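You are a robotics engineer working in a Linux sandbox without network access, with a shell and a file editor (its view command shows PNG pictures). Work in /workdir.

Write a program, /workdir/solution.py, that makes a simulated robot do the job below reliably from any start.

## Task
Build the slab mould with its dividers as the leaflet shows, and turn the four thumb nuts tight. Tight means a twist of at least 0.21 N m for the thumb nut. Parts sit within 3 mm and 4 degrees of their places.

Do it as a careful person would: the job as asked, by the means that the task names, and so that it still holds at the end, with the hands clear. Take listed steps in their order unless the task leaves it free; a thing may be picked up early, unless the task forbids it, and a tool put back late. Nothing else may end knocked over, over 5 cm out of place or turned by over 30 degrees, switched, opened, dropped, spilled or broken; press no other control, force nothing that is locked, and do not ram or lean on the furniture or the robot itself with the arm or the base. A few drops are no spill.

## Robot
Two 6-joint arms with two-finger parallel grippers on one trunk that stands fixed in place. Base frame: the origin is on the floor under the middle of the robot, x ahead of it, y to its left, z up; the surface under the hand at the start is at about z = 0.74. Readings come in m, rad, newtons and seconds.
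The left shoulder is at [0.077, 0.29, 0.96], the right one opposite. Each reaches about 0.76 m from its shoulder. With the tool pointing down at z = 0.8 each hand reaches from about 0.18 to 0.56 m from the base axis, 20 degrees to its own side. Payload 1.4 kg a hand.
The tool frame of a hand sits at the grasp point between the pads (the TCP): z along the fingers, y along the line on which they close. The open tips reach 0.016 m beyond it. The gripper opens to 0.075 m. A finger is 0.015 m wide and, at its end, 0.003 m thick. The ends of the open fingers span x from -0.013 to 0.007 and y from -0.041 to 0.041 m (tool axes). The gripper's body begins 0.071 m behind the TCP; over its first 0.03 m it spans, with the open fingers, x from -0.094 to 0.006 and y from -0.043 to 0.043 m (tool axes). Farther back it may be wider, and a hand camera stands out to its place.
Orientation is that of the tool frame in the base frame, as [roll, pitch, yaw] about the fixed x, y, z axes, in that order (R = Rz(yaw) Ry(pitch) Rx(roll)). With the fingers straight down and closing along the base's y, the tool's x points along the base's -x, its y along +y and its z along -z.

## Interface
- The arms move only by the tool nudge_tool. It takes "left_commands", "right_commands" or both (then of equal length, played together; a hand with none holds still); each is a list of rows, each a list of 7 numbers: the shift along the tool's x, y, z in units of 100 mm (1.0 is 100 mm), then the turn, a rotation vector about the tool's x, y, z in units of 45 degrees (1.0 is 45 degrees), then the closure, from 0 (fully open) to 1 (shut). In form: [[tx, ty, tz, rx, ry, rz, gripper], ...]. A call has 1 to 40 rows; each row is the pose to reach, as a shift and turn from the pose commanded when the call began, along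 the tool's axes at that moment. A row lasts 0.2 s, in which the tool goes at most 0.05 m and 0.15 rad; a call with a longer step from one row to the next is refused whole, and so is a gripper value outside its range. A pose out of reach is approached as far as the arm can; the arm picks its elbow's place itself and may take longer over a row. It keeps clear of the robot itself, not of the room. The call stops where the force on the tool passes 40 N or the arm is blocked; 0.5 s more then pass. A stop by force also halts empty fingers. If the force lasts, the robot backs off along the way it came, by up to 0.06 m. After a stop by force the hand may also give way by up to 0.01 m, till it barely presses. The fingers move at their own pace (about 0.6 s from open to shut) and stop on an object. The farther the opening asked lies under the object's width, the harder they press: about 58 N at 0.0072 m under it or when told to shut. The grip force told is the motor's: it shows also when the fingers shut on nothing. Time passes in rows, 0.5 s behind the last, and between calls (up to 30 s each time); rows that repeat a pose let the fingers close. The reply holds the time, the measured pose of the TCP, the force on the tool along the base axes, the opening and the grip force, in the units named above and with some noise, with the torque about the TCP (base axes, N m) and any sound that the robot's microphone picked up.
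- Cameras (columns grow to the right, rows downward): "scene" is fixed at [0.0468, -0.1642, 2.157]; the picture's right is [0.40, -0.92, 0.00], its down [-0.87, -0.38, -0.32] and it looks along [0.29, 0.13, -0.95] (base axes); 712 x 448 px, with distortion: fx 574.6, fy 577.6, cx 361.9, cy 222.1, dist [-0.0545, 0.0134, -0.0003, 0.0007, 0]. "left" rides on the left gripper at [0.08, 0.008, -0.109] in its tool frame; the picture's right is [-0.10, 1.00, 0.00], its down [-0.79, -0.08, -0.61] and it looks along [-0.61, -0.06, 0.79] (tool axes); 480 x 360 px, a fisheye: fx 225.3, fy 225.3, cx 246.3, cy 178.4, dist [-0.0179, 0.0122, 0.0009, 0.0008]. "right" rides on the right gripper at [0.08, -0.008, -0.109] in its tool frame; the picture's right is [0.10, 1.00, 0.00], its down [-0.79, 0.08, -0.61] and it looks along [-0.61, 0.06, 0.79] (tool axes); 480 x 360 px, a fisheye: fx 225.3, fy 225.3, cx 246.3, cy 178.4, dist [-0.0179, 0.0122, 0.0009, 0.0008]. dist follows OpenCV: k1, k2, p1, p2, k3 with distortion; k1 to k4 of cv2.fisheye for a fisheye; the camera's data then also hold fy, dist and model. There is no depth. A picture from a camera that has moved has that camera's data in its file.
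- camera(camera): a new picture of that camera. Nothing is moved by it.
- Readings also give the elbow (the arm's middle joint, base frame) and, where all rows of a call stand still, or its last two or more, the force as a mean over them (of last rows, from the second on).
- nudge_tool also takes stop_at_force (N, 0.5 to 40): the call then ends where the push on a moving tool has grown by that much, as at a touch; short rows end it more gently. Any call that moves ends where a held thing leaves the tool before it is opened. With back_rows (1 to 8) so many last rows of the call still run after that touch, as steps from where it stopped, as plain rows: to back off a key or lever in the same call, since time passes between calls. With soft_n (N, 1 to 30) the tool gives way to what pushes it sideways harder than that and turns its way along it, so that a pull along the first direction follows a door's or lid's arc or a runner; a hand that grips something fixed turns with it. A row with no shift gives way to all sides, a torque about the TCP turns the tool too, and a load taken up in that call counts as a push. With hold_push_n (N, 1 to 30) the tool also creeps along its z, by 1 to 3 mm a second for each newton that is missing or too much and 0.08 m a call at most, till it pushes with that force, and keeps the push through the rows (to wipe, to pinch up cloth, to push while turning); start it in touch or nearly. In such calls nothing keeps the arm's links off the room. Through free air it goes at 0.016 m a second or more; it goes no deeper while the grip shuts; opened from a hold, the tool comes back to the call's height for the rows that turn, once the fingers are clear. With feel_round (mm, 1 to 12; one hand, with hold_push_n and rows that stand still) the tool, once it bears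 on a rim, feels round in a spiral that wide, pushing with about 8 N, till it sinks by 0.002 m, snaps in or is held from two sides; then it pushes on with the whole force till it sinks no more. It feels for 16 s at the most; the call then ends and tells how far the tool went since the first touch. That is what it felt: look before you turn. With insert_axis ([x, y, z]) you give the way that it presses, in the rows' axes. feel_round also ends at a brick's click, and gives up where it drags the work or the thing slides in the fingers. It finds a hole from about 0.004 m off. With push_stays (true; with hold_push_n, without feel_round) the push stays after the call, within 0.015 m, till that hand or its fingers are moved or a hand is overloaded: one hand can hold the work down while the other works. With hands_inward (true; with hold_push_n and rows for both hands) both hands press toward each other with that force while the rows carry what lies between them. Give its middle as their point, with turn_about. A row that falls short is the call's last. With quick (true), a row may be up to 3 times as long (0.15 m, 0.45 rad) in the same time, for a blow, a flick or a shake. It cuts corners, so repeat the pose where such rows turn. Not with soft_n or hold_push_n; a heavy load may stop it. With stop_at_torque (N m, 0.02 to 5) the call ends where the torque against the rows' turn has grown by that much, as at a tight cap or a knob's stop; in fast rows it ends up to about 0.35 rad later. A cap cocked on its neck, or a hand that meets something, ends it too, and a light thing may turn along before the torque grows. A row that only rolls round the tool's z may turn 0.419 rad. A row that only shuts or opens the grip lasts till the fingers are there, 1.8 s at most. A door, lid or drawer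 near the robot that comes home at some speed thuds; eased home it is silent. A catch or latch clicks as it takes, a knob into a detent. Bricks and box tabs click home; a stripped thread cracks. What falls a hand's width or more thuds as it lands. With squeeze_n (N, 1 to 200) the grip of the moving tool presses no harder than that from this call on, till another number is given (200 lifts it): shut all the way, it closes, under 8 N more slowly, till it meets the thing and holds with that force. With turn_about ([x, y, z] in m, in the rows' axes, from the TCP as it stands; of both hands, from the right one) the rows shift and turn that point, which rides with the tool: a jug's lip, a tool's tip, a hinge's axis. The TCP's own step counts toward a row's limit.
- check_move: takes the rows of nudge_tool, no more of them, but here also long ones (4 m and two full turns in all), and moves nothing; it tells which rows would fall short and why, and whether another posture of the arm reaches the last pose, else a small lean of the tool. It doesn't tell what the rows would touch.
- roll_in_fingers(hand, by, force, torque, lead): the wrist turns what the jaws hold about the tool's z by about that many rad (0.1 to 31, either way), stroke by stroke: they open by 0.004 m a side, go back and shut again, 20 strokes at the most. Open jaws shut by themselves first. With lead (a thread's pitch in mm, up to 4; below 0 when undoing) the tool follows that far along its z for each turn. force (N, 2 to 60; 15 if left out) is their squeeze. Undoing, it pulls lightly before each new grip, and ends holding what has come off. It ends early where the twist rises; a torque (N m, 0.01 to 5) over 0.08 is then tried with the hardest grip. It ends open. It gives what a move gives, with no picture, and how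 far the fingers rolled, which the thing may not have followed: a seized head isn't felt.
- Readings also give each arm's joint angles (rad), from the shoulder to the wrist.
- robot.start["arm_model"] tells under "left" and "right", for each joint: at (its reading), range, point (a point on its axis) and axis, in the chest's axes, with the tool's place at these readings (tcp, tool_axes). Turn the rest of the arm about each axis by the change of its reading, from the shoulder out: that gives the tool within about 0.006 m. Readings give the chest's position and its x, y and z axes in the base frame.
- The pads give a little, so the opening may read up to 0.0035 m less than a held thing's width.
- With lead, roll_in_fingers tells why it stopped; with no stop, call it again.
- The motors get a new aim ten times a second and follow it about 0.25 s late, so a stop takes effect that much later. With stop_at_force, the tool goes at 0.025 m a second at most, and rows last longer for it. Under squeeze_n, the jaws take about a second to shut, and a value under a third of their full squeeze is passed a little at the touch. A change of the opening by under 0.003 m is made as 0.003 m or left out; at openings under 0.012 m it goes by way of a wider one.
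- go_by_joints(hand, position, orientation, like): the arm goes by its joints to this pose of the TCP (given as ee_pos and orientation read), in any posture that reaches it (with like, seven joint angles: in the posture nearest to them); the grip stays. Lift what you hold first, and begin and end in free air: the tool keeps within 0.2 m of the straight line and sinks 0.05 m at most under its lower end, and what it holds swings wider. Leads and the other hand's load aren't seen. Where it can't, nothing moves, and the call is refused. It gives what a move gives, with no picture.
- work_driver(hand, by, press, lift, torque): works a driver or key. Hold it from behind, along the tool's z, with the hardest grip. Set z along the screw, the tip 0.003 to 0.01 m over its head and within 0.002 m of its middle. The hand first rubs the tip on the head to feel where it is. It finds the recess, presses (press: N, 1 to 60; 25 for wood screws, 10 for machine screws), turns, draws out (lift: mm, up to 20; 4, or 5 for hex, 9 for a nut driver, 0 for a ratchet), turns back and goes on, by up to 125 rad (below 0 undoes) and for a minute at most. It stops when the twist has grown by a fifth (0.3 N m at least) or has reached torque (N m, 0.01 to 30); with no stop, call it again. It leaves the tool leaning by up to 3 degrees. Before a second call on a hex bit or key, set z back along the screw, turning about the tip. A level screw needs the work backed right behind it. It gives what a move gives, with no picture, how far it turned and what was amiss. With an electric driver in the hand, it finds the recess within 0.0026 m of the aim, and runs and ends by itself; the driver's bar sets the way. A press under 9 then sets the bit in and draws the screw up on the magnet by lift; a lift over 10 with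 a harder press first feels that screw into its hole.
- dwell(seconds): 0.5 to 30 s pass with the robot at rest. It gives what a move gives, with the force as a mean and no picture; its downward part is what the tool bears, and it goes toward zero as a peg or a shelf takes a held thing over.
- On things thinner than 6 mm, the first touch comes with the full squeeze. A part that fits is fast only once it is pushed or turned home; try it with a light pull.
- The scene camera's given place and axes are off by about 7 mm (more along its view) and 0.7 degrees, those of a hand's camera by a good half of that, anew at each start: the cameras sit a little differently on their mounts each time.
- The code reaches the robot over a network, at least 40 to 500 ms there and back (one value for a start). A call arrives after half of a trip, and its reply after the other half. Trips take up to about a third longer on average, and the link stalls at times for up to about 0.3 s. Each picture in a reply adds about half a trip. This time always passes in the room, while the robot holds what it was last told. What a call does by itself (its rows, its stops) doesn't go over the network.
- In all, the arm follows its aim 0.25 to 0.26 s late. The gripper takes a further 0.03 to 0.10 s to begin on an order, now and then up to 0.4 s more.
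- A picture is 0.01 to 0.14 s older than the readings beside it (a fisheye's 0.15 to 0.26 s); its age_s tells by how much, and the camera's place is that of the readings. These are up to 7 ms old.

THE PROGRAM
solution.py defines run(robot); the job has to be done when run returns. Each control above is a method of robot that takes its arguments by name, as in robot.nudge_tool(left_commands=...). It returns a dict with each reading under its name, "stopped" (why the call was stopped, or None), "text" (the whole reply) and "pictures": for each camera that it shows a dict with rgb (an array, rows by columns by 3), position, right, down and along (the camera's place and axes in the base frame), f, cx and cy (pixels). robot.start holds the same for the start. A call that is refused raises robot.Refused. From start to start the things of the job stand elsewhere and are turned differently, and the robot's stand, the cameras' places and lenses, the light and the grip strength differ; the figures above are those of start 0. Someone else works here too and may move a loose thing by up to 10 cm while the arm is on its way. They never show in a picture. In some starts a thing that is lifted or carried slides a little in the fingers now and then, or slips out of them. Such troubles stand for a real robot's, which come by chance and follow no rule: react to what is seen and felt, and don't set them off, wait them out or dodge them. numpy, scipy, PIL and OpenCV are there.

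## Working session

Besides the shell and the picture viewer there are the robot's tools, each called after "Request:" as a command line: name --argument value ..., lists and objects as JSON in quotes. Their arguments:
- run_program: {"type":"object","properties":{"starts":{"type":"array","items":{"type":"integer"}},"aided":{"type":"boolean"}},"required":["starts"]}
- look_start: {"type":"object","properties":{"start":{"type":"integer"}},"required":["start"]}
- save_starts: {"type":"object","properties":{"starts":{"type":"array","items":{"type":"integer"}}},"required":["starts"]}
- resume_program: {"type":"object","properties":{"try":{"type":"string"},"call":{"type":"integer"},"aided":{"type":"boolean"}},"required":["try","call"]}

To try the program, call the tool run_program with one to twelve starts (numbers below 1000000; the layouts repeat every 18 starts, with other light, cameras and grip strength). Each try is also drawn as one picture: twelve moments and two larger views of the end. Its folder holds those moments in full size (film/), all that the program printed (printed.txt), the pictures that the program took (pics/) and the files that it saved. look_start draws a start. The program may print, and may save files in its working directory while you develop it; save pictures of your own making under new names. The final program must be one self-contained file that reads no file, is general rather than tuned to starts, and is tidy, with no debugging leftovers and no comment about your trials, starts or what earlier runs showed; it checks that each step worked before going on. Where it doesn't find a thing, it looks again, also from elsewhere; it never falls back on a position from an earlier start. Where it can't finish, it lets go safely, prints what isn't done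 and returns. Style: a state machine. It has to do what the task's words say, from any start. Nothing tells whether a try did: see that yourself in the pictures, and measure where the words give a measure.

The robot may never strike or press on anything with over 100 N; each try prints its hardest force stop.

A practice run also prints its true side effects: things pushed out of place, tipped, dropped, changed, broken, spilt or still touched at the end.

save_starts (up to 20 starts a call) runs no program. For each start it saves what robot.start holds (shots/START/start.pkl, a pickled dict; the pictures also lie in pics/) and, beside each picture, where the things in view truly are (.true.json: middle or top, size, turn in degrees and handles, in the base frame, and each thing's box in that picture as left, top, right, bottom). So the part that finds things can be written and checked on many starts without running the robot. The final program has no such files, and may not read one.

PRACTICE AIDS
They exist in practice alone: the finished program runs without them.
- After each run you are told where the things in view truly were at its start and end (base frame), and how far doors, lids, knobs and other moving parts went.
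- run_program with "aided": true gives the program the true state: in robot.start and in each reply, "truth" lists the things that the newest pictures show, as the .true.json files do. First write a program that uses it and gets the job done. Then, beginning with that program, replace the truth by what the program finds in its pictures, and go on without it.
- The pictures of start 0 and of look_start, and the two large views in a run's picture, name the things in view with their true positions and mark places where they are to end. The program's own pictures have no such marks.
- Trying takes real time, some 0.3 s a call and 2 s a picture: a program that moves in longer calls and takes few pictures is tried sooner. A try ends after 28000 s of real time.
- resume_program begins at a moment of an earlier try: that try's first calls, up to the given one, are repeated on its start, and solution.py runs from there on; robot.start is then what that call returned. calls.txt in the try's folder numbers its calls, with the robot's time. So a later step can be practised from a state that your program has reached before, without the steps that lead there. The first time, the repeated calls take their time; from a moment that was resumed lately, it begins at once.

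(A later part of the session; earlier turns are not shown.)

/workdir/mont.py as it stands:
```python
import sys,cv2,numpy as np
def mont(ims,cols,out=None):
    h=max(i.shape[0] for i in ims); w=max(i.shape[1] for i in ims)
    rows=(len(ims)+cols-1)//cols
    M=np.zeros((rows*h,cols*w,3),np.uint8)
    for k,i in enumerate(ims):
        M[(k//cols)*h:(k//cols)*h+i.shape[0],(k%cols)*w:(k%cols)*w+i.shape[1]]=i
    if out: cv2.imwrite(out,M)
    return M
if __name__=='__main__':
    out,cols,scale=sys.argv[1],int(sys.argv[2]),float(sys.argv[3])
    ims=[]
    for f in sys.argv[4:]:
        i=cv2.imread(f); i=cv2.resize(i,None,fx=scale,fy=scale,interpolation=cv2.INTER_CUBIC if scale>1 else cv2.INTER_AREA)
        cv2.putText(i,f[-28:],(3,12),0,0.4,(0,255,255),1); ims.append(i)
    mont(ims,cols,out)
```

```bash
cd /workdir && cat meas.py && cat ends.py
```

```text
# rows: start, then per part: kind x y z yaw (mm, deg) as told at the end of a try
import sys,numpy as np
SE={'E':[(109.5,0,778),(-109.5,0,778)],'S':[(0,74,778),(0,-74,778)],'L':[(0,24,778),(0,-24,778)],'B':[(0,74,807),(0,-74,807)],
    'D':[(x,0,778) for x in (60,20,-20,-60)],'N':[(x,y,821) for x in (-112,112) for y in (-74,74)]}
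ORDER='bESLBESLBDDDDNNN'
for line in sys.stdin:
    if not line.strip(): continue
    name,rest=line.split(':'); v=np.array([[float(x) for x in p.split()] for p in rest.split(';')]); b=v[0]; best=None
    for d in np.linspace(-0.5,0.5,11):   # the base's turn is told in whole degrees
        a=np.radians(b[3]+d); R=np.array([[np.cos(a),np.sin(a)],[-np.sin(a),np.cos(a)]]); e=[];t=[];used=set()
        for k,p in zip(ORDER[1:],v[1:]):
            loc=np.r_[R@(p[:2]-b[:2]),p[2]]; ds=np.linalg.norm(np.array(SE[k])-loc,axis=1); i=ds.argmin(); used.add((k,i)); e.append(ds[i])
            dy=p[3]-b[3]
            if k=='E': t.append(abs((dy-(-90 if loc[0]>0 else 90)+180)%360-180))
            elif k!='N': t.append(abs((dy-(90 if k=='D' else 0)+90)%180-90))
        if best is None or max(e)<best[0]: best=(max(e),max(t),len(used))
    print(name,'worst offset %.1f mm, worst turn %.0f deg, distinct seats %d/15'%best)
import sys,glob,cv2,numpy as np
from mont import mont
ims=[]
for run in sys.argv[1:]:
    im=cv2.imread(sorted(glob.glob(f'runs/{run}/film/*.png'))[-1]); f=im.astype(float)+8
    pink=cv2.blur(((f[...,2]>1.7*f[...,1])&(f[...,0]>1.05*f[...,1])).astype('f4'),(51,51))*cv2.blur(((f[...,0]>1.5*f[...,2])).astype('f4'),(51,51))
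    y,x=np.unravel_index(pink.argmax(),pink.shape); c=cv2.getRectSubPix(im,(200,170),(float(x),float(y)))
    c=cv2.resize(((c/max(np.percentile(c,98),1)).clip(0,1)**0.65*255).astype('u1'),None,fx=3,fy=3,interpolation=cv2.INTER_CUBIC)
    cv2.putText(c,run,(5,22),0,0.7,(0,255,255),2); ims.append(c)
cv2.imwrite('v/a.png',mont(ims,2))
```

```bash
cd /workdir && export OMP_NUM_THREADS=1 OPENBLAS_NUM_THREADS=1 && python3 meas.py <<'E'
212: 395 -42 784 -90; 394 68 778 0; 320 -43 778 90; 371 -43 778 -89; 469 -42 807 -89; 396 -152 778 -180; 469 -41 778 90; 419 -42 778 91; 322 -42 807 -89; 394 18 778 1; 395 -23 778 1; 395 -63 778 1; 396 -103 778 1; 469 71 821 69; 470 -153 821 -79; 322 -154 821 -157
213: 465 -80 784 -89; 464 30 778 1; 391 -81 778 91; 441 -81 778 -90; 539 -78 807 -89; 467 -190 778 -179; 540 -80 778 -89; 489 -80 778 90; 392 -80 807 -89; 465 -20 778 1; 465 -60 778 1; 466 -100 778 1; 465 -140 778 1; 538 33 821 -102; 393 -193 821 -26; 541 -191 821 10
214: 400 -155 784 -92; 404 -45 778 -2; 326 -153 778 88; 377 -153 778 88; 474 -157 807 -92; 397 -264 778 178; 475 -156 778 88; 425 -155 778 88; 327 -152 807 -92; 403 -94 778 -2; 401 -134 778 -2; 401 -174 778 -2; 399 -214 778 -2; 471 -269 821 17; 329 -40 821 143; 477 -45 821 35
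215: 443 -35 784 -90; 443 75 778 0; 369 -34 778 90; 419 -35 778 90; 517 -35 807 -90; 443 -145 778 180; 517 -34 778 90; 467 -35 778 90; 369 -35 807 90; 443 25 778 -1; 443 -15 778 -1; 444 -55 778 -1; 444 -95 778 0; 368 -147 821 75; 516 -147 821 132; 369 77 821 87
216: 414 -1 784 -90; 414 -111 778 -180; 339 -1 778 90; 437 -2 778 90; 488 -1 807 -90; 413 108 778 0; 487 -1 778 90; 389 -2 778 -90; 339 -1 807 -90; 413 58 778 0; 413 18 778 0; 413 -22 778 0; 413 -63 778 0; 339 110 821 6; 340 -114 821 -94; 487 111 821 -165
217: 421 -87 784 -89; 420 22 778 1; 347 -87 778 91; 446 -87 778 -89; 495 -86 807 -89; 423 -198 778 -179; 496 -87 778 91; 398 -87 778 -89; 348 -88 807 -89; 421 -28 778 1; 422 -67 778 1; 422 -107 778 1; 423 -147 778 1; 346 24 821 -78; 496 -199 821 -149; 348 -200 821 123
E
python3 ends.py 038_start212 038_start213 038_start214 038_start215 038_start216 038_start217
```

```text
212 worst offset 1.2 mm, worst turn 1 deg, distinct seats 15/15
213 worst offset 1.3 mm, worst turn 1 deg, distinct seats 15/15
214 worst offset 1.8 mm, worst turn 0 deg, distinct seats 15/15
215 worst offset 1.0 mm, worst turn 1 deg, distinct seats 15/15
216 worst offset 2.1 mm, worst turn 0 deg, distinct seats 15/15
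217 worst offset 1.5 mm, worst turn 0 deg, distinct seats 15/15
```

View /workdir/v/a.png

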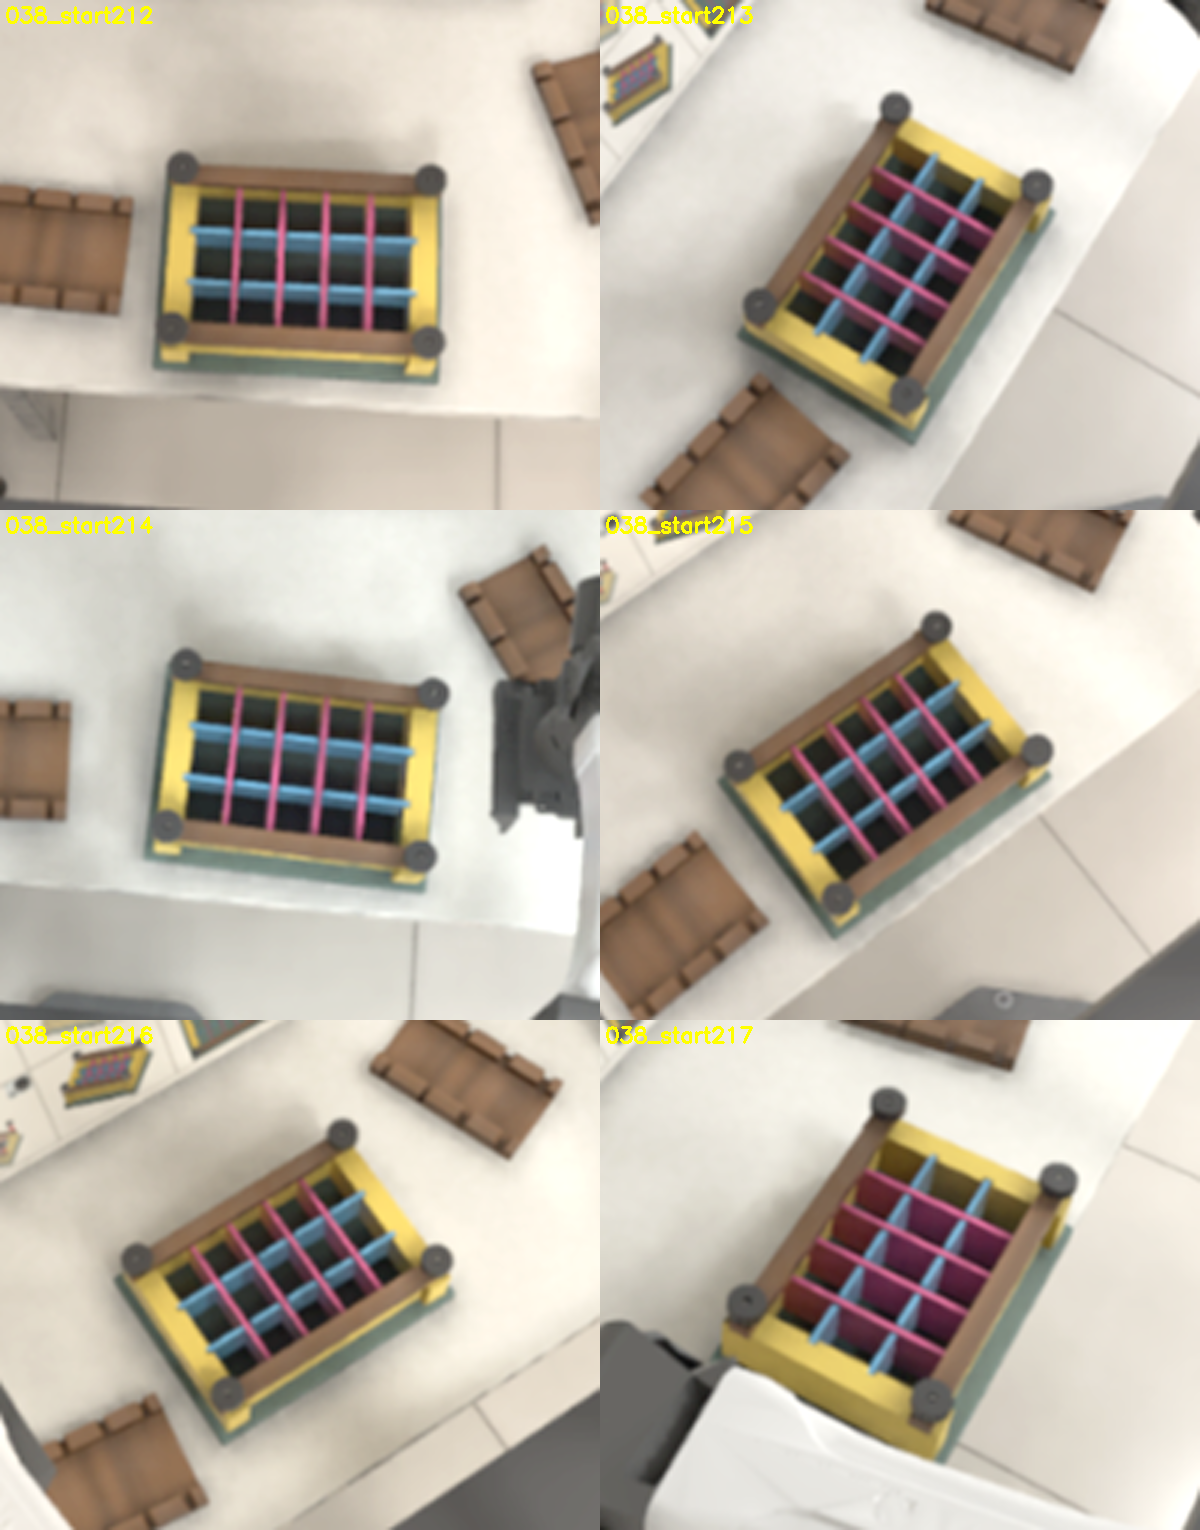

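Request:
run_program --starts '[218,219,220,221,222,223]'

```text
start 218: the program ran to its end; ended at 1423 s after 839 calls; force stops 0; side effects: none; picture: runs/039_start218/film.png
truly, at the start (base frame, m): slab mould base middle [0.495, 0.0, 0.784], turned -90.0 degrees; grooved end wall middle [0.548, 0.25, 0.762], turned -90.0 degrees; side wall middle [0.523, -0.257, 0.768], turned -122.0 degrees; long divider middle [0.599, -0.304, 0.768], turned -122.0 degrees; clamp bar middle [0.621, 0.078, 0.746], turned 93.0 degrees; grooved end wall middle [0.683, 0.295, 0.762], turned 12.0 degrees; side wall middle [0.561, -0.281, 0.768], turned -122.0 degrees; long divider middle [0.637, -0.328, 0.768], turned -122.0 degrees; clamp bar middle [0.674, -0.013, 0.746], turned -91.0 degrees; short divider middle [0.38, 0.317, 0.768], turned -5.0 degrees; short divider middle [0.376, 0.277, 0.768], turned -5.0 degrees; short divider middle [0.373, 0.237, 0.768], turned -5.0 degrees; short divider middle [0.37, 0.197, 0.768], turned -5.0 degrees; thumb nut middle [0.493, 0.228, 0.748], turned 18.0 degrees; thumb nut middle [0.425, -0.29, 0.748], turned -26.0 degrees; thumb nut middle [0.355, -0.095, 0.748], turned 40.0 degrees
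truly, at the end (base frame, m): slab mould base middle [0.413, 0.001, 0.784], turned -91.0 degrees; grooved end wall middle [0.415, 0.111, 0.778], turned -1.0 degrees; side wall middle [0.338, 0.004, 0.778], turned -91.0 degrees; long divider middle [0.388, 0.001, 0.778], turned -91.0 degrees; clamp bar middle [0.487, -0.001, 0.807], turned 88.0 degrees; grooved end wall middle [0.41, -0.109, 0.778], turned 179.0 degrees; side wall middle [0.487, 0.0, 0.778], turned -91.0 degrees; long divider middle [0.436, 0.0, 0.778], turned -91.0 degrees; clamp bar middle [0.339, 0.002, 0.807], turned -92.0 degrees; short divider middle [0.413, 0.061, 0.778], turned -1.0 degrees; short divider middle [0.412, 0.021, 0.778], turned -1.0 degrees; short divider middle [0.412, -0.019, 0.778], turned -1.0 degrees; short divider middle [0.411, -0.06, 0.778], turned -1.0 degrees; thumb nut middle [0.341, 0.115, 0.821], turned -54.0 degrees; thumb nut middle [0.484, -0.112, 0.821], turned 4.0 degrees; thumb nut middle [0.337, -0.109, 0.821], turned -50.0 degrees
The mould is built and its four thumb nuts are tight.
Twist felt on the thumb nuts, in N m: [0.47, 0.47, 0.48, 0.45]

start 219: the program ran to its end; ended at 1682 s after 834 calls; force stops 0; side effects: none; picture: runs/039_start219/film.png
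truly, at the start (base frame, m): slab mould base middle [0.5, -0.104, 0.784], turned -91.0 degrees; grooved end wall middle [0.597, 0.134, 0.762], turned -99.0 degrees; side wall middle [0.44, -0.417, 0.768], turned -65.0 degrees; long divider middle [0.521, -0.378, 0.768], turned -65.0 degrees; clamp bar middle [0.63, -0.125, 0.746], turned -94.0 degrees; grooved end wall middle [0.658, 0.155, 0.762], turned 83.0 degrees; side wall middle [0.48, -0.398, 0.768], turned -65.0 degrees; long divider middle [0.562, -0.359, 0.768], turned -65.0 degrees; clamp bar middle [0.678, -0.1, 0.746], turned -90.0 degrees; short divider middle [0.376, 0.2, 0.768], turned 3.0 degrees; short divider middle [0.378, 0.16, 0.768], turned 3.0 degrees; short divider middle [0.38, 0.12, 0.768], turned 3.0 degrees; short divider middle [0.382, 0.08, 0.768], turned 3.0 degrees; thumb nut middle [0.538, 0.197, 0.748], turned -79.0 degrees; thumb nut middle [0.324, -0.212, 0.748], turned 115.0 degrees; thumb nut middle [0.324, -0.071, 0.748], turned 100.0 degrees
truly, at the end (base frame, m): slab mould base middle [0.389, -0.085, 0.784], turned -91.0 degrees; grooved end wall middle [0.391, 0.025, 0.778], turned -1.0 degrees; side wall middle [0.315, -0.083, 0.778], turned 89.0 degrees; long divider middle [0.366, -0.085, 0.778], turned 89.0 degrees; clamp bar middle [0.463, -0.085, 0.807], turned -90.0 degrees; grooved end wall middle [0.388, -0.195, 0.778], turned 179.0 degrees; side wall middle [0.464, -0.085, 0.778], turned 89.0 degrees; long divider middle [0.414, -0.086, 0.778], turned 89.0 degrees; clamp bar middle [0.316, -0.083, 0.807], turned -91.0 degrees; short divider middle [0.391, -0.025, 0.778], turned -1.0 degrees; short divider middle [0.39, -0.065, 0.778], turned -1.0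 degrees; short divider middle [0.39, -0.105, 0.778], turned -1.0 degrees; short divider middle [0.389, -0.145, 0.778], turned -1.0 degrees; thumb nut middle [0.464, 0.026, 0.821], turned -172.0 degrees; thumb nut middle [0.313, -0.196, 0.821], turned 83.0 degrees; thumb nut middle [0.461, -0.198, 0.821], turned 33.0 degrees
The mould is built and its four thumb nuts are tight.
Twist felt on the thumb nuts, in N m: [0.45, 0.47, 0.49, 0.45]

start 220: the program ran to its end; ended at 1931 s after 921 calls; force stops 0; side effects: none; picture: runs/039_start220/film.png
truly, at the start (base frame, m): slab mould base middle [0.508, -0.059, 0.784], turned -91.0 degrees; grooved end wall middle [0.585, 0.187, 0.762], turned -94.0 degrees; side wall middle [0.408, -0.376, 0.768], turned -69.0 degrees; long divider middle [0.492, -0.345, 0.768], turned -69.0 degrees; clamp bar middle [0.669, -0.335, 0.746], turned -64.0 degrees; grooved end wall middle [0.776, 0.237, 0.762], turned 177.0 degrees; side wall middle [0.45, -0.361, 0.768], turned -69.0 degrees; long divider middle [0.534, -0.329, 0.768], turned -69.0 degrees; clamp bar middle [0.728, -0.05, 0.746], turned -90.0 degrees; short divider middle [0.471, 0.27, 0.768], turned -1.0 degrees; short divider middle [0.47, 0.23, 0.768], turned -1.0 degrees; short divider middle [0.469, 0.19, 0.768], turned -1.0 degrees; short divider middle [0.468, 0.15, 0.768], turned -1.0 degrees; thumb nut middle [0.369, -0.091, 0.748], turned -23.0 degrees; thumb nut middle [0.36, 0.03, 0.748], turned 46.0 degrees; thumb nut middle [0.368, -0.199, 0.748], turned 166.0 degrees
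truly, at the end (base frame, m): slab mould base middle [0.431, -0.026, 0.784], turned -88.0 degrees; grooved end wall middle [0.428, 0.084, 0.778], turned 2.0 degrees; side wall middle [0.358, -0.027, 0.778], turned 92.0 degrees; long divider middle [0.408, -0.027, 0.778], turned 92.0 degrees; clamp bar middle [0.506, -0.023, 0.807], turned 92.0 degrees; grooved end wall middle [0.435, -0.136, 0.778], turned -178.0 degrees; side wall middle [0.506, -0.023, 0.778], turned 92.0 degrees; long divider middle [0.456, -0.026, 0.778], turned 92.0 degrees; clamp bar middle [0.358, -0.028, 0.807], turned -88.0 degrees; short divider middle [0.43, 0.034, 0.778], turned 2.0 degrees; short divider middle [0.432, -0.007, 0.778], turned 2.0 degrees; short divider middle [0.433, -0.047, 0.778], turned 2.0 degrees; short divider middle [0.434, -0.086, 0.778], turned 2.0 degrees; thumb nut middle [0.361, -0.14, 0.821], turned -74.0 degrees; thumb nut middle [0.501, 0.088, 0.821], turned -101.0 degrees; thumb nut middle [0.353, 0.083, 0.821], turned -107.0 degrees
pick: the end wall has slipped out of the right hand
The mould is built and its four thumb nuts are tight.
Twist felt on the thumb nuts, in N m: [0.47, 0.47, 0.49, 0.46]

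start 221: the program ran to its end; ended at 1752 s after 996 calls; force stops 0; side effects: none; picture: runs/039_start221/film.png
truly, at the start (base frame, m): slab mould base middle [0.543, 0.105, 0.784], turned -84.0 degrees; grooved end wall middle [0.599, 0.352, 0.762], turned -106.0 degrees; side wall middle [0.506, -0.181, 0.768], turned -92.0 degrees; long divider middle [0.596, -0.183, 0.768], turned -92.0 degrees; clamp bar middle [0.689, 0.061, 0.746], turned -93.0 degrees; grooved end wall middle [0.716, 0.345, 0.762], turned -89.0 degrees; side wall middle [0.551, -0.182, 0.768], turned -92.0 degrees; long divider middle [0.641, -0.185, 0.768], turned -92.0 degrees; clamp bar middle [0.728, 0.1, 0.746], turned -90.0 degrees; short divider middle [0.45, 0.411, 0.768], turned 14.0 degrees; short divider middle [0.459, 0.372, 0.768], turned 14.0 degrees; short divider middle [0.469, 0.333, 0.768], turned 14.0 degrees; short divider middle [0.479, 0.294, 0.768], turned 14.0 degrees; thumb nut middle [0.374, 0.117, 0.748], turned 157.0 degrees; thumb nut middle [0.398, -0.132, 0.748], turned 53.0 degrees; thumb nut middle [0.384, -0.074, 0.748], turned -57.0 degrees
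truly, at the end (base frame, m): slab mould base middle [0.441, 0.078, 0.784], turned -89.0 degrees; grooved end wall middle [0.439, 0.188, 0.778], turned 1.0 degrees; side wall middle [0.516, 0.079, 0.778], turned -89.0 degrees; long divider middle [0.418, 0.077, 0.778], turned -89.0 degrees; clamp bar middle [0.515, 0.081, 0.807], turned -89.0 degrees; grooved end wall middle [0.444, -0.032, 0.778], turned -179.0 degrees; side wall middle [0.367, 0.077, 0.778], turned -89.0 degrees; long divider middle [0.466, 0.079, 0.778], turned -89.0 degrees; clamp bar middle [0.368, 0.075, 0.807], turned -89.0 degrees; short divider middle [0.441, 0.138, 0.778], turned 2.0 degrees; short divider middle [0.442, 0.098, 0.778], turned 2.0 degrees; short divider middle [0.443, 0.058, 0.778], turned 1.0 degrees; short divider middle [0.444, 0.018, 0.778], turned 1.0 degrees; thumb nut middle [0.364, 0.188, 0.821], turned 8.0 degrees; thumb nut middle [0.512, 0.192, 0.821], turned 43.0 degrees; thumb nut middle [0.37, -0.036, 0.821], turned -149.0 degrees
fit: the side wall has slipped out of the right hand
pick: the long divider is not where it was
The mould is built and its four thumb nuts are tight.
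Twist felt on the thumb nuts, in N m: [0.47, 0.46, 0.47, 0.46]

start 222: the program ran to its end; ended at 1537 s after 826 calls; force stops 0; side effects: none; picture: runs/039_start222/film.png
truly, at the start (base frame, m): slab mould base middle [0.454, -0.035, 0.784], turned -89.0 degrees; grooved end wall middle [0.382, 0.299, 0.762], turned -1.0 degrees; side wall middle [0.302, -0.355, 0.768], turned -83.0 degrees; long divider middle [0.391, -0.344, 0.768], turned -83.0 degrees; clamp bar middle [0.584, -0.069, 0.746], turned -87.0 degrees; grooved end wall middle [0.552, 0.209, 0.762], turned -176.0 degrees; side wall middle [0.347, -0.349, 0.768], turned -83.0 degrees; long divider middle [0.436, -0.338, 0.768], turned -83.0 degrees; clamp bar middle [0.628, -0.05, 0.746], turned -90.0 degrees; short divider middle [0.355, 0.25, 0.768], turned 0.0 degrees; short divider middle [0.355, 0.21, 0.768], turned 0.0 degrees; short divider middle [0.355, 0.17, 0.768], turned 0.0 degrees; short divider middle [0.355, 0.13, 0.768], turned 0.0 degrees; thumb nut middle [0.258, -0.144, 0.748], turned -1.0 degrees; thumb nut middle [0.315, -0.179, 0.748], turned -77.0 degrees; thumb nut middle [0.296, -0.083, 0.748], turned -56.0 degrees
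truly, at the end (base frame, m): slab mould base middle [0.395, -0.034, 0.784], turned -88.0 degrees; grooved end wall middle [0.392, 0.076, 0.778], turned 2.0 degrees; side wall middle [0.321, -0.036, 0.778], turned 92.0 degrees; long divider middle [0.372, -0.035, 0.778], turned 92.0 degrees; clamp bar middle [0.469, -0.031, 0.807], turned -88.0 degrees; grooved end wall middle [0.399, -0.144, 0.778], turned -178.0 degrees; side wall middle [0.47, -0.031, 0.778], turned 92.0 degrees; long divider middle [0.42, -0.033, 0.778], turned 92.0 degrees; clamp bar middle [0.32, -0.036, 0.807], turned -88.0 degrees; short divider middle [0.393, 0.026, 0.778], turned 2.0 degrees; short divider middle [0.395, -0.014, 0.778], turned 2.0 degrees; short divider middle [0.397, -0.053, 0.778], turned 2.0 degrees; short divider middle [0.398, -0.094, 0.778], turned 2.0 degrees; thumb nut middle [0.465, 0.08, 0.821], turned 12.0 degrees; thumb nut middle [0.473, -0.144, 0.821], turned -5.0 degrees; thumb nut middle [0.325, -0.149, 0.821], turned -80.0 degrees
fit: there is no place to look from
The mould is built and its four thumb nuts are tight.
Twist felt on the thumb nuts, in N m: [0.45, 0.46, 0.55, 0.47]

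start 223: the program ran to its end; ended at 1461 s after 837 calls; force stops 0; side effects: none; picture: runs/039_start223/film.png
truly, at the start (base frame, m): slab mould base middle [0.49, 0.047, 0.784], turned -92.0 degrees; grooved end wall middle [0.554, 0.303, 0.762], turned -90.0 degrees; side wall middle [0.442, -0.238, 0.768], turned -100.0 degrees; long divider middle [0.531, -0.253, 0.768], turned -100.0 degrees; clamp bar middle [0.63, 0.072, 0.746], turned -84.0 degrees; grooved end wall middle [0.631, 0.311, 0.762], turned -77.0 degrees; side wall middle [0.487, -0.245, 0.768], turned -100.0 degrees; long divider middle [0.575, -0.26, 0.768], turned -100.0 degrees; clamp bar middle [0.678, 0.05, 0.746], turned -90.0 degrees; short divider middle [0.449, 0.35, 0.768], turned -21.0 degrees; short divider middle [0.434, 0.313, 0.768], turned -21.0 degrees; short divider middle [0.42, 0.276, 0.768], turned -21.0 degrees; short divider middle [0.405, 0.239, 0.768], turned -21.0 degrees; thumb nut middle [0.336, 0.031, 0.748], turned -72.0 degrees; thumb nut middle [0.335, -0.14, 0.748], turned -81.0 degrees; thumb nut middle [0.339, -0.04, 0.748], turned 105.0 degrees
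truly, at the end (base frame, m): slab mould base middle [0.412, 0.018, 0.784], turned -92.0 degrees; grooved end wall middle [0.416, 0.128, 0.778], turned -2.0 degrees; side wall middle [0.337, 0.022, 0.778], turned -92.0 degrees; long divider middle [0.387, 0.019, 0.778], turned -92.0 degrees; clamp bar middle [0.486, 0.014, 0.807], turned -93.0 degrees; grooved end wall middle [0.407, -0.092, 0.778], turned 178.0 degrees; side wall middle [0.486, 0.014, 0.778], turned -92.0 degrees; long divider middle [0.435, 0.017, 0.778], turned -92.0 degrees; clamp bar middle [0.337, 0.021, 0.807], turned -93.0 degrees; short divider middle [0.414, 0.078, 0.778], turned -2.0 degrees; short divider middle [0.412, 0.039, 0.778], turned -2.0 degrees; short divider middle [0.411, -0.002, 0.778], turned -2.0 degrees; short divider middle [0.408, -0.041, 0.778], turned -2.0 degrees; thumb nut middle [0.343, 0.133, 0.821], turned 159.0 degrees; thumb nut middle [0.491, 0.127, 0.821], turned -173.0 degrees; thumb nut middle [0.333, -0.091, 0.821], turned 135.0 degrees
The mould is built and its four thumb nuts are tight.
Twist felt on the thumb nuts, in N m: [0.47, 0.45, 0.45, 0.48]
```

```bash
cd /workdir && export OMP_NUM_THREADS=1 OPENBLAS_NUM_THREADS=1 && cp solution.py good_039.py && python3 meas.py <<'E'
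218: 413 1 784 -91; 415 111 778 -1; 338 4 778 -91; 388 1 778 -91; 487 -1 807 88; 410 -109 778 179; 487 0 778 -91; 436 0 778 -91; 339 2 807 -92; 413 61 778 -1; 412 21 778 -1; 412 -19 778 -1; 411 -60 778 -1; 341 115 821 -54; 484 -112 821 4; 337 -109 821 -50
219: 389 -85 784 -91; 391 25 778 -1; 315 -83 778 89; 366 -85 778 89; 463 -85 807 -90; 388 -195 778 179; 464 -85 778 89; 414 -86 778 89; 316 -83 807 -91; 391 -25 778 -1; 390 -65 778 -1; 390 -105 778 -1; 389 -145 778 -1; 464 26 821 -172; 313 -196 821 83; 461 -198 821 33
220: 431 -26 784 -88; 428 84 778 2; 358 -27 778 92; 408 -27 778 92; 506 -23 807 92; 435 -136 778 -178; 506 -23 778 92; 456 -26 778 92; 358 -28 807 -88; 430 34 778 2; 432 -7 778 2; 433 -47 778 2; 434 -86 778 2; 361 -140 821 -74; 501 88 821 -101; 353 83 821 -107
221: 441 78 784 -89; 439 188 778 1; 516 79 778 -89; 418 77 778 -89; 515 81 807 -89; 444 -32 778 -179; 367 77 778 -89; 466 79 778 -89; 368 75 807 -89; 441 138 778 2; 442 98 778 2; 443 58 778 1; 444 18 778 1; 364 188 821 8; 512 192 821 43; 370 -36 821 -149
222: 395 -34 784 -88; 392 76 778 2; 321 -36 778 92; 372 -35 778 92; 469 -31 807 -88; 399 -144 778 -178; 470 -31 778 92; 420 -33 778 92; 320 -36 807 -88; 393 26 778 2; 395 -14 778 2; 397 -53 778 2; 398 -94 778 2; 465 80 821 12; 473 -144 821 -5; 325 -149 821 -80
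223: 412 18 784 -92; 416 128 778 -2; 337 22 778 -92; 387 19 778 -92; 486 14 807 -93; 407 -92 778 178; 486 14 778 -92; 435 17 778 -92; 337 21 807 -93; 414 78 778 -2; 412 39 778 -2; 411 -2 778 -2; 408 -41 778 -2; 343 133 821 159; 491 127 821 -173; 333 -91 821 135
E
python3 ends.py 039_start218 039_start219 039_start220 039_start221 039_start222 039_start223; ls runs/039_start222; cat runs/039_start222/printed.txt
```

```text
218 worst offset 1.6 mm, worst turn 1 deg, distinct seats 15/15
219 worst offset 1.4 mm, worst turn 1 deg, distinct seats 15/15
220 worst offset 1.8 mm, worst turn 0 deg, distinct seats 15/15
221 worst offset 1.5 mm, worst turn 1 deg, distinct seats 15/15
222 worst offset 1.5 mm, worst turn 0 deg, distinct seats 15/15
223 worst offset 1.7 mm, worst turn 1 deg, distinct seats 15/15
calls.txt
film
film.png
pics
printed.txt
solution.py
fit: there is no place to look from
The mould is built and its four thumb nuts are tight.
Twist felt on the thumb nuts, in N m: [0.45, 0.46, 0.55, 0.47]
```

View /workdir/v/a.png

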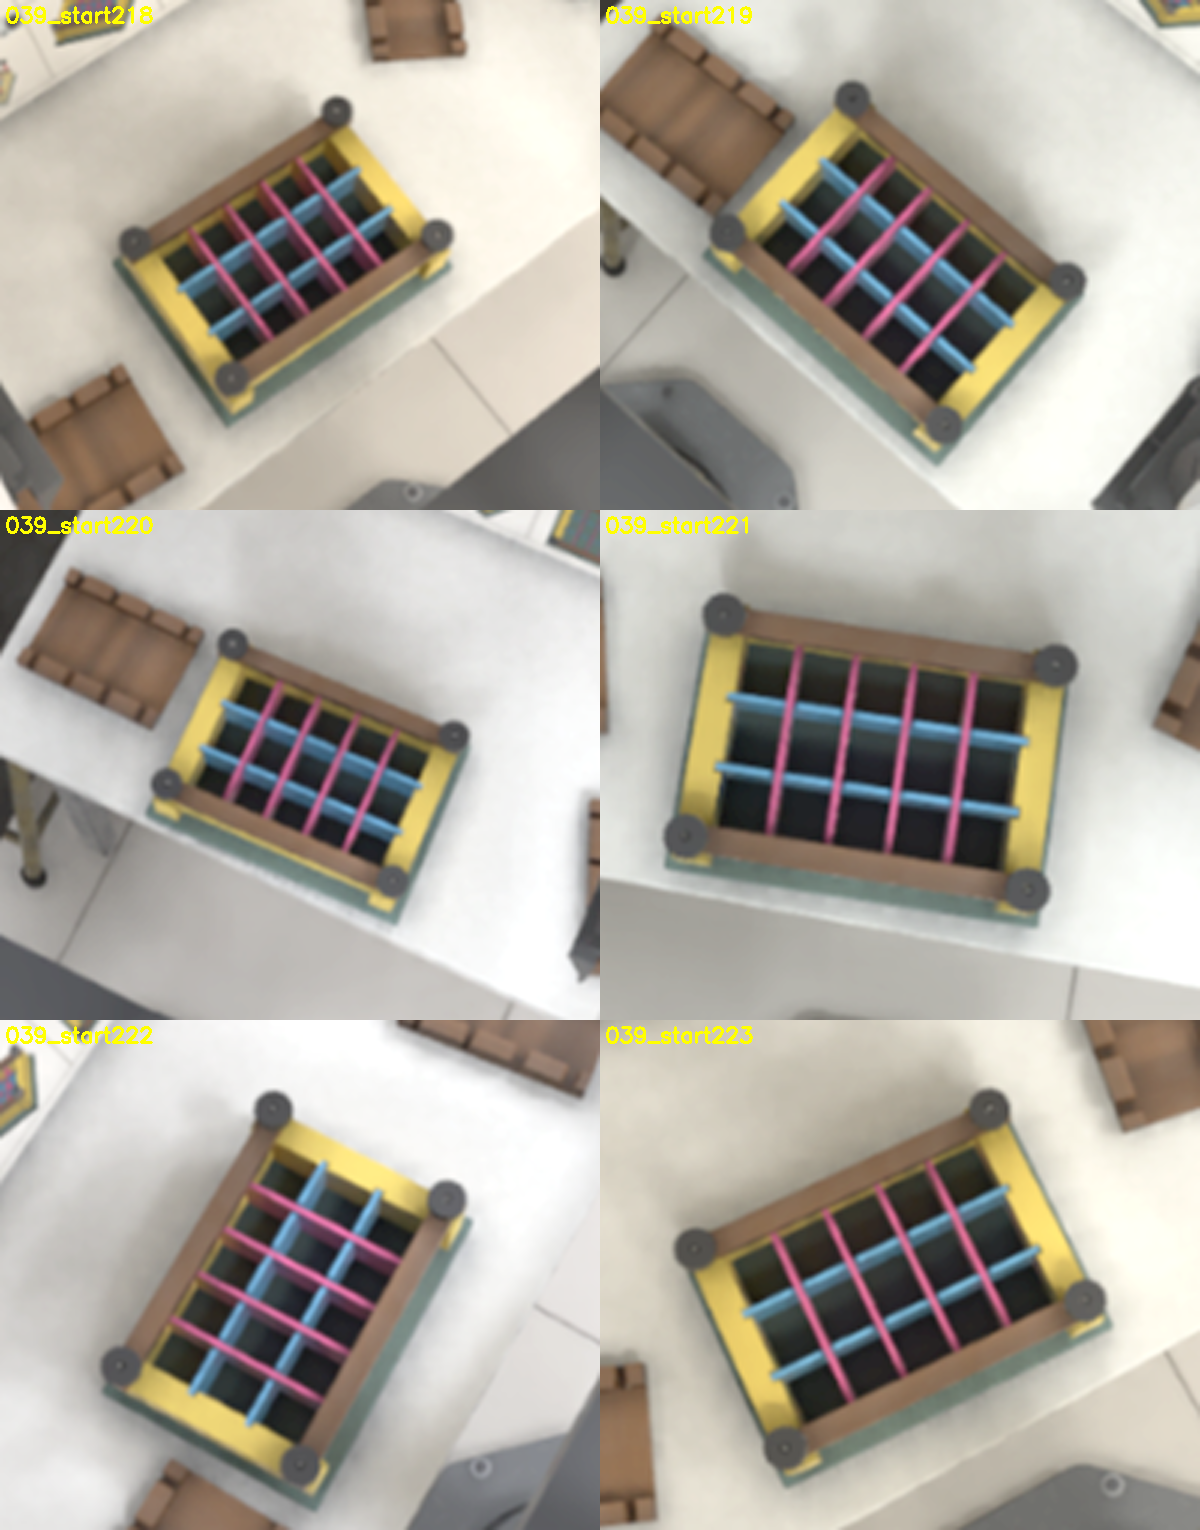

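```bash
cd /workdir && head -5 runs/038_start217/calls.txt | cut -c1-300; for r in runs/038_* runs/039_*; do echo $r $(grep -ciE "thud|stopp|crack" $r/calls.txt); done; cat probe.py; cat lg.sh
```

```text
1 3.5 s nudge_tool
2 3.7 s camera
3 6.5 s nudge_tool
4 6.7 s camera
5 9.8 s nudge_tool
runs/038_start212 0
runs/038_start213 0
runs/038_start214 0
runs/038_start215 0
runs/038_start216 0
runs/038_start217 0
runs/039_start218 0
runs/039_start219 0
runs/039_start220 0
runs/039_start221 0
runs/039_start222 0
runs/039_start223 0
import sys
sys.path.insert(0,'/workdir')
from dev import *
def probe(job):
    arm=job.arms[1]; job.travel(job.arms[0],job.home(job.arms[0]))
    stud=min((apply(job.base.world(),np.array([x,y,STUD_TOP])*MM) for x,y in STUDS),key=lambda p:p[0]+p[1])
    local=apply(inv(job.base.world()),stud)
    for opening,y in ((0.0,0),(0.03,19),(0.03,27)):
        for x in (-25,-35,-45,-55,-65,-75):
            if y==27 and x>-40: continue
            def pose(z):
                top=apply(job.base.world(),local)
                return frame(top)@spin(Z,105*DEG)@frame(turn=(np.pi,0,0))@spin(Z,np.pi)@frame(-np.array([x,y,z])*MM)
            model=np.interp(-x-3,-FINGER[:,1],FINGER[:,0])
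            arm.opening=opening
            if x==-25 or (y==27 and x==-45):
                if arm.T[2,3]<0.88: job.rise(arm,0.88-arm.T[2,3])
                job.travel(arm,arm.posture(pose(35)))
            job.straight(arm,pose(model+32)); job.behold([job.base],[arm]); job.settle(arm,pose(model+22))
            cut=job.straight(arm,pose(max(model-5,-68)),stride=0.0015,stop_at_force=3)
            job.doubt(job.base,1); job.look(arm)
            p=apply(inv(arm.T)@job.base.world(),local)/MM
            print(opening,'stud top in tool',p.round(1),'model z',round(np.interp(-p[0]-3,-FINGER[:,1],FINGER[:,0]),1),'cut',bool(cut),job.reply['right_wrist_force'],flush=True)
            job.rise(arm,0.03)
    job.state=None
def run(robot):
    go(robot,resume=('032_start162',CALL),prep=probe)
# usage: lg.sh RUN [tail]   compact log
grep -v "candidate\|  locate\|  base \|fingers\|viewpoint\|  miss \|] fit \|== choose\|== arrange\|  in hand" /workdir/runs/$1/log.txt | cut -c1-${3:-230} | tail -n ${2:-40}
```

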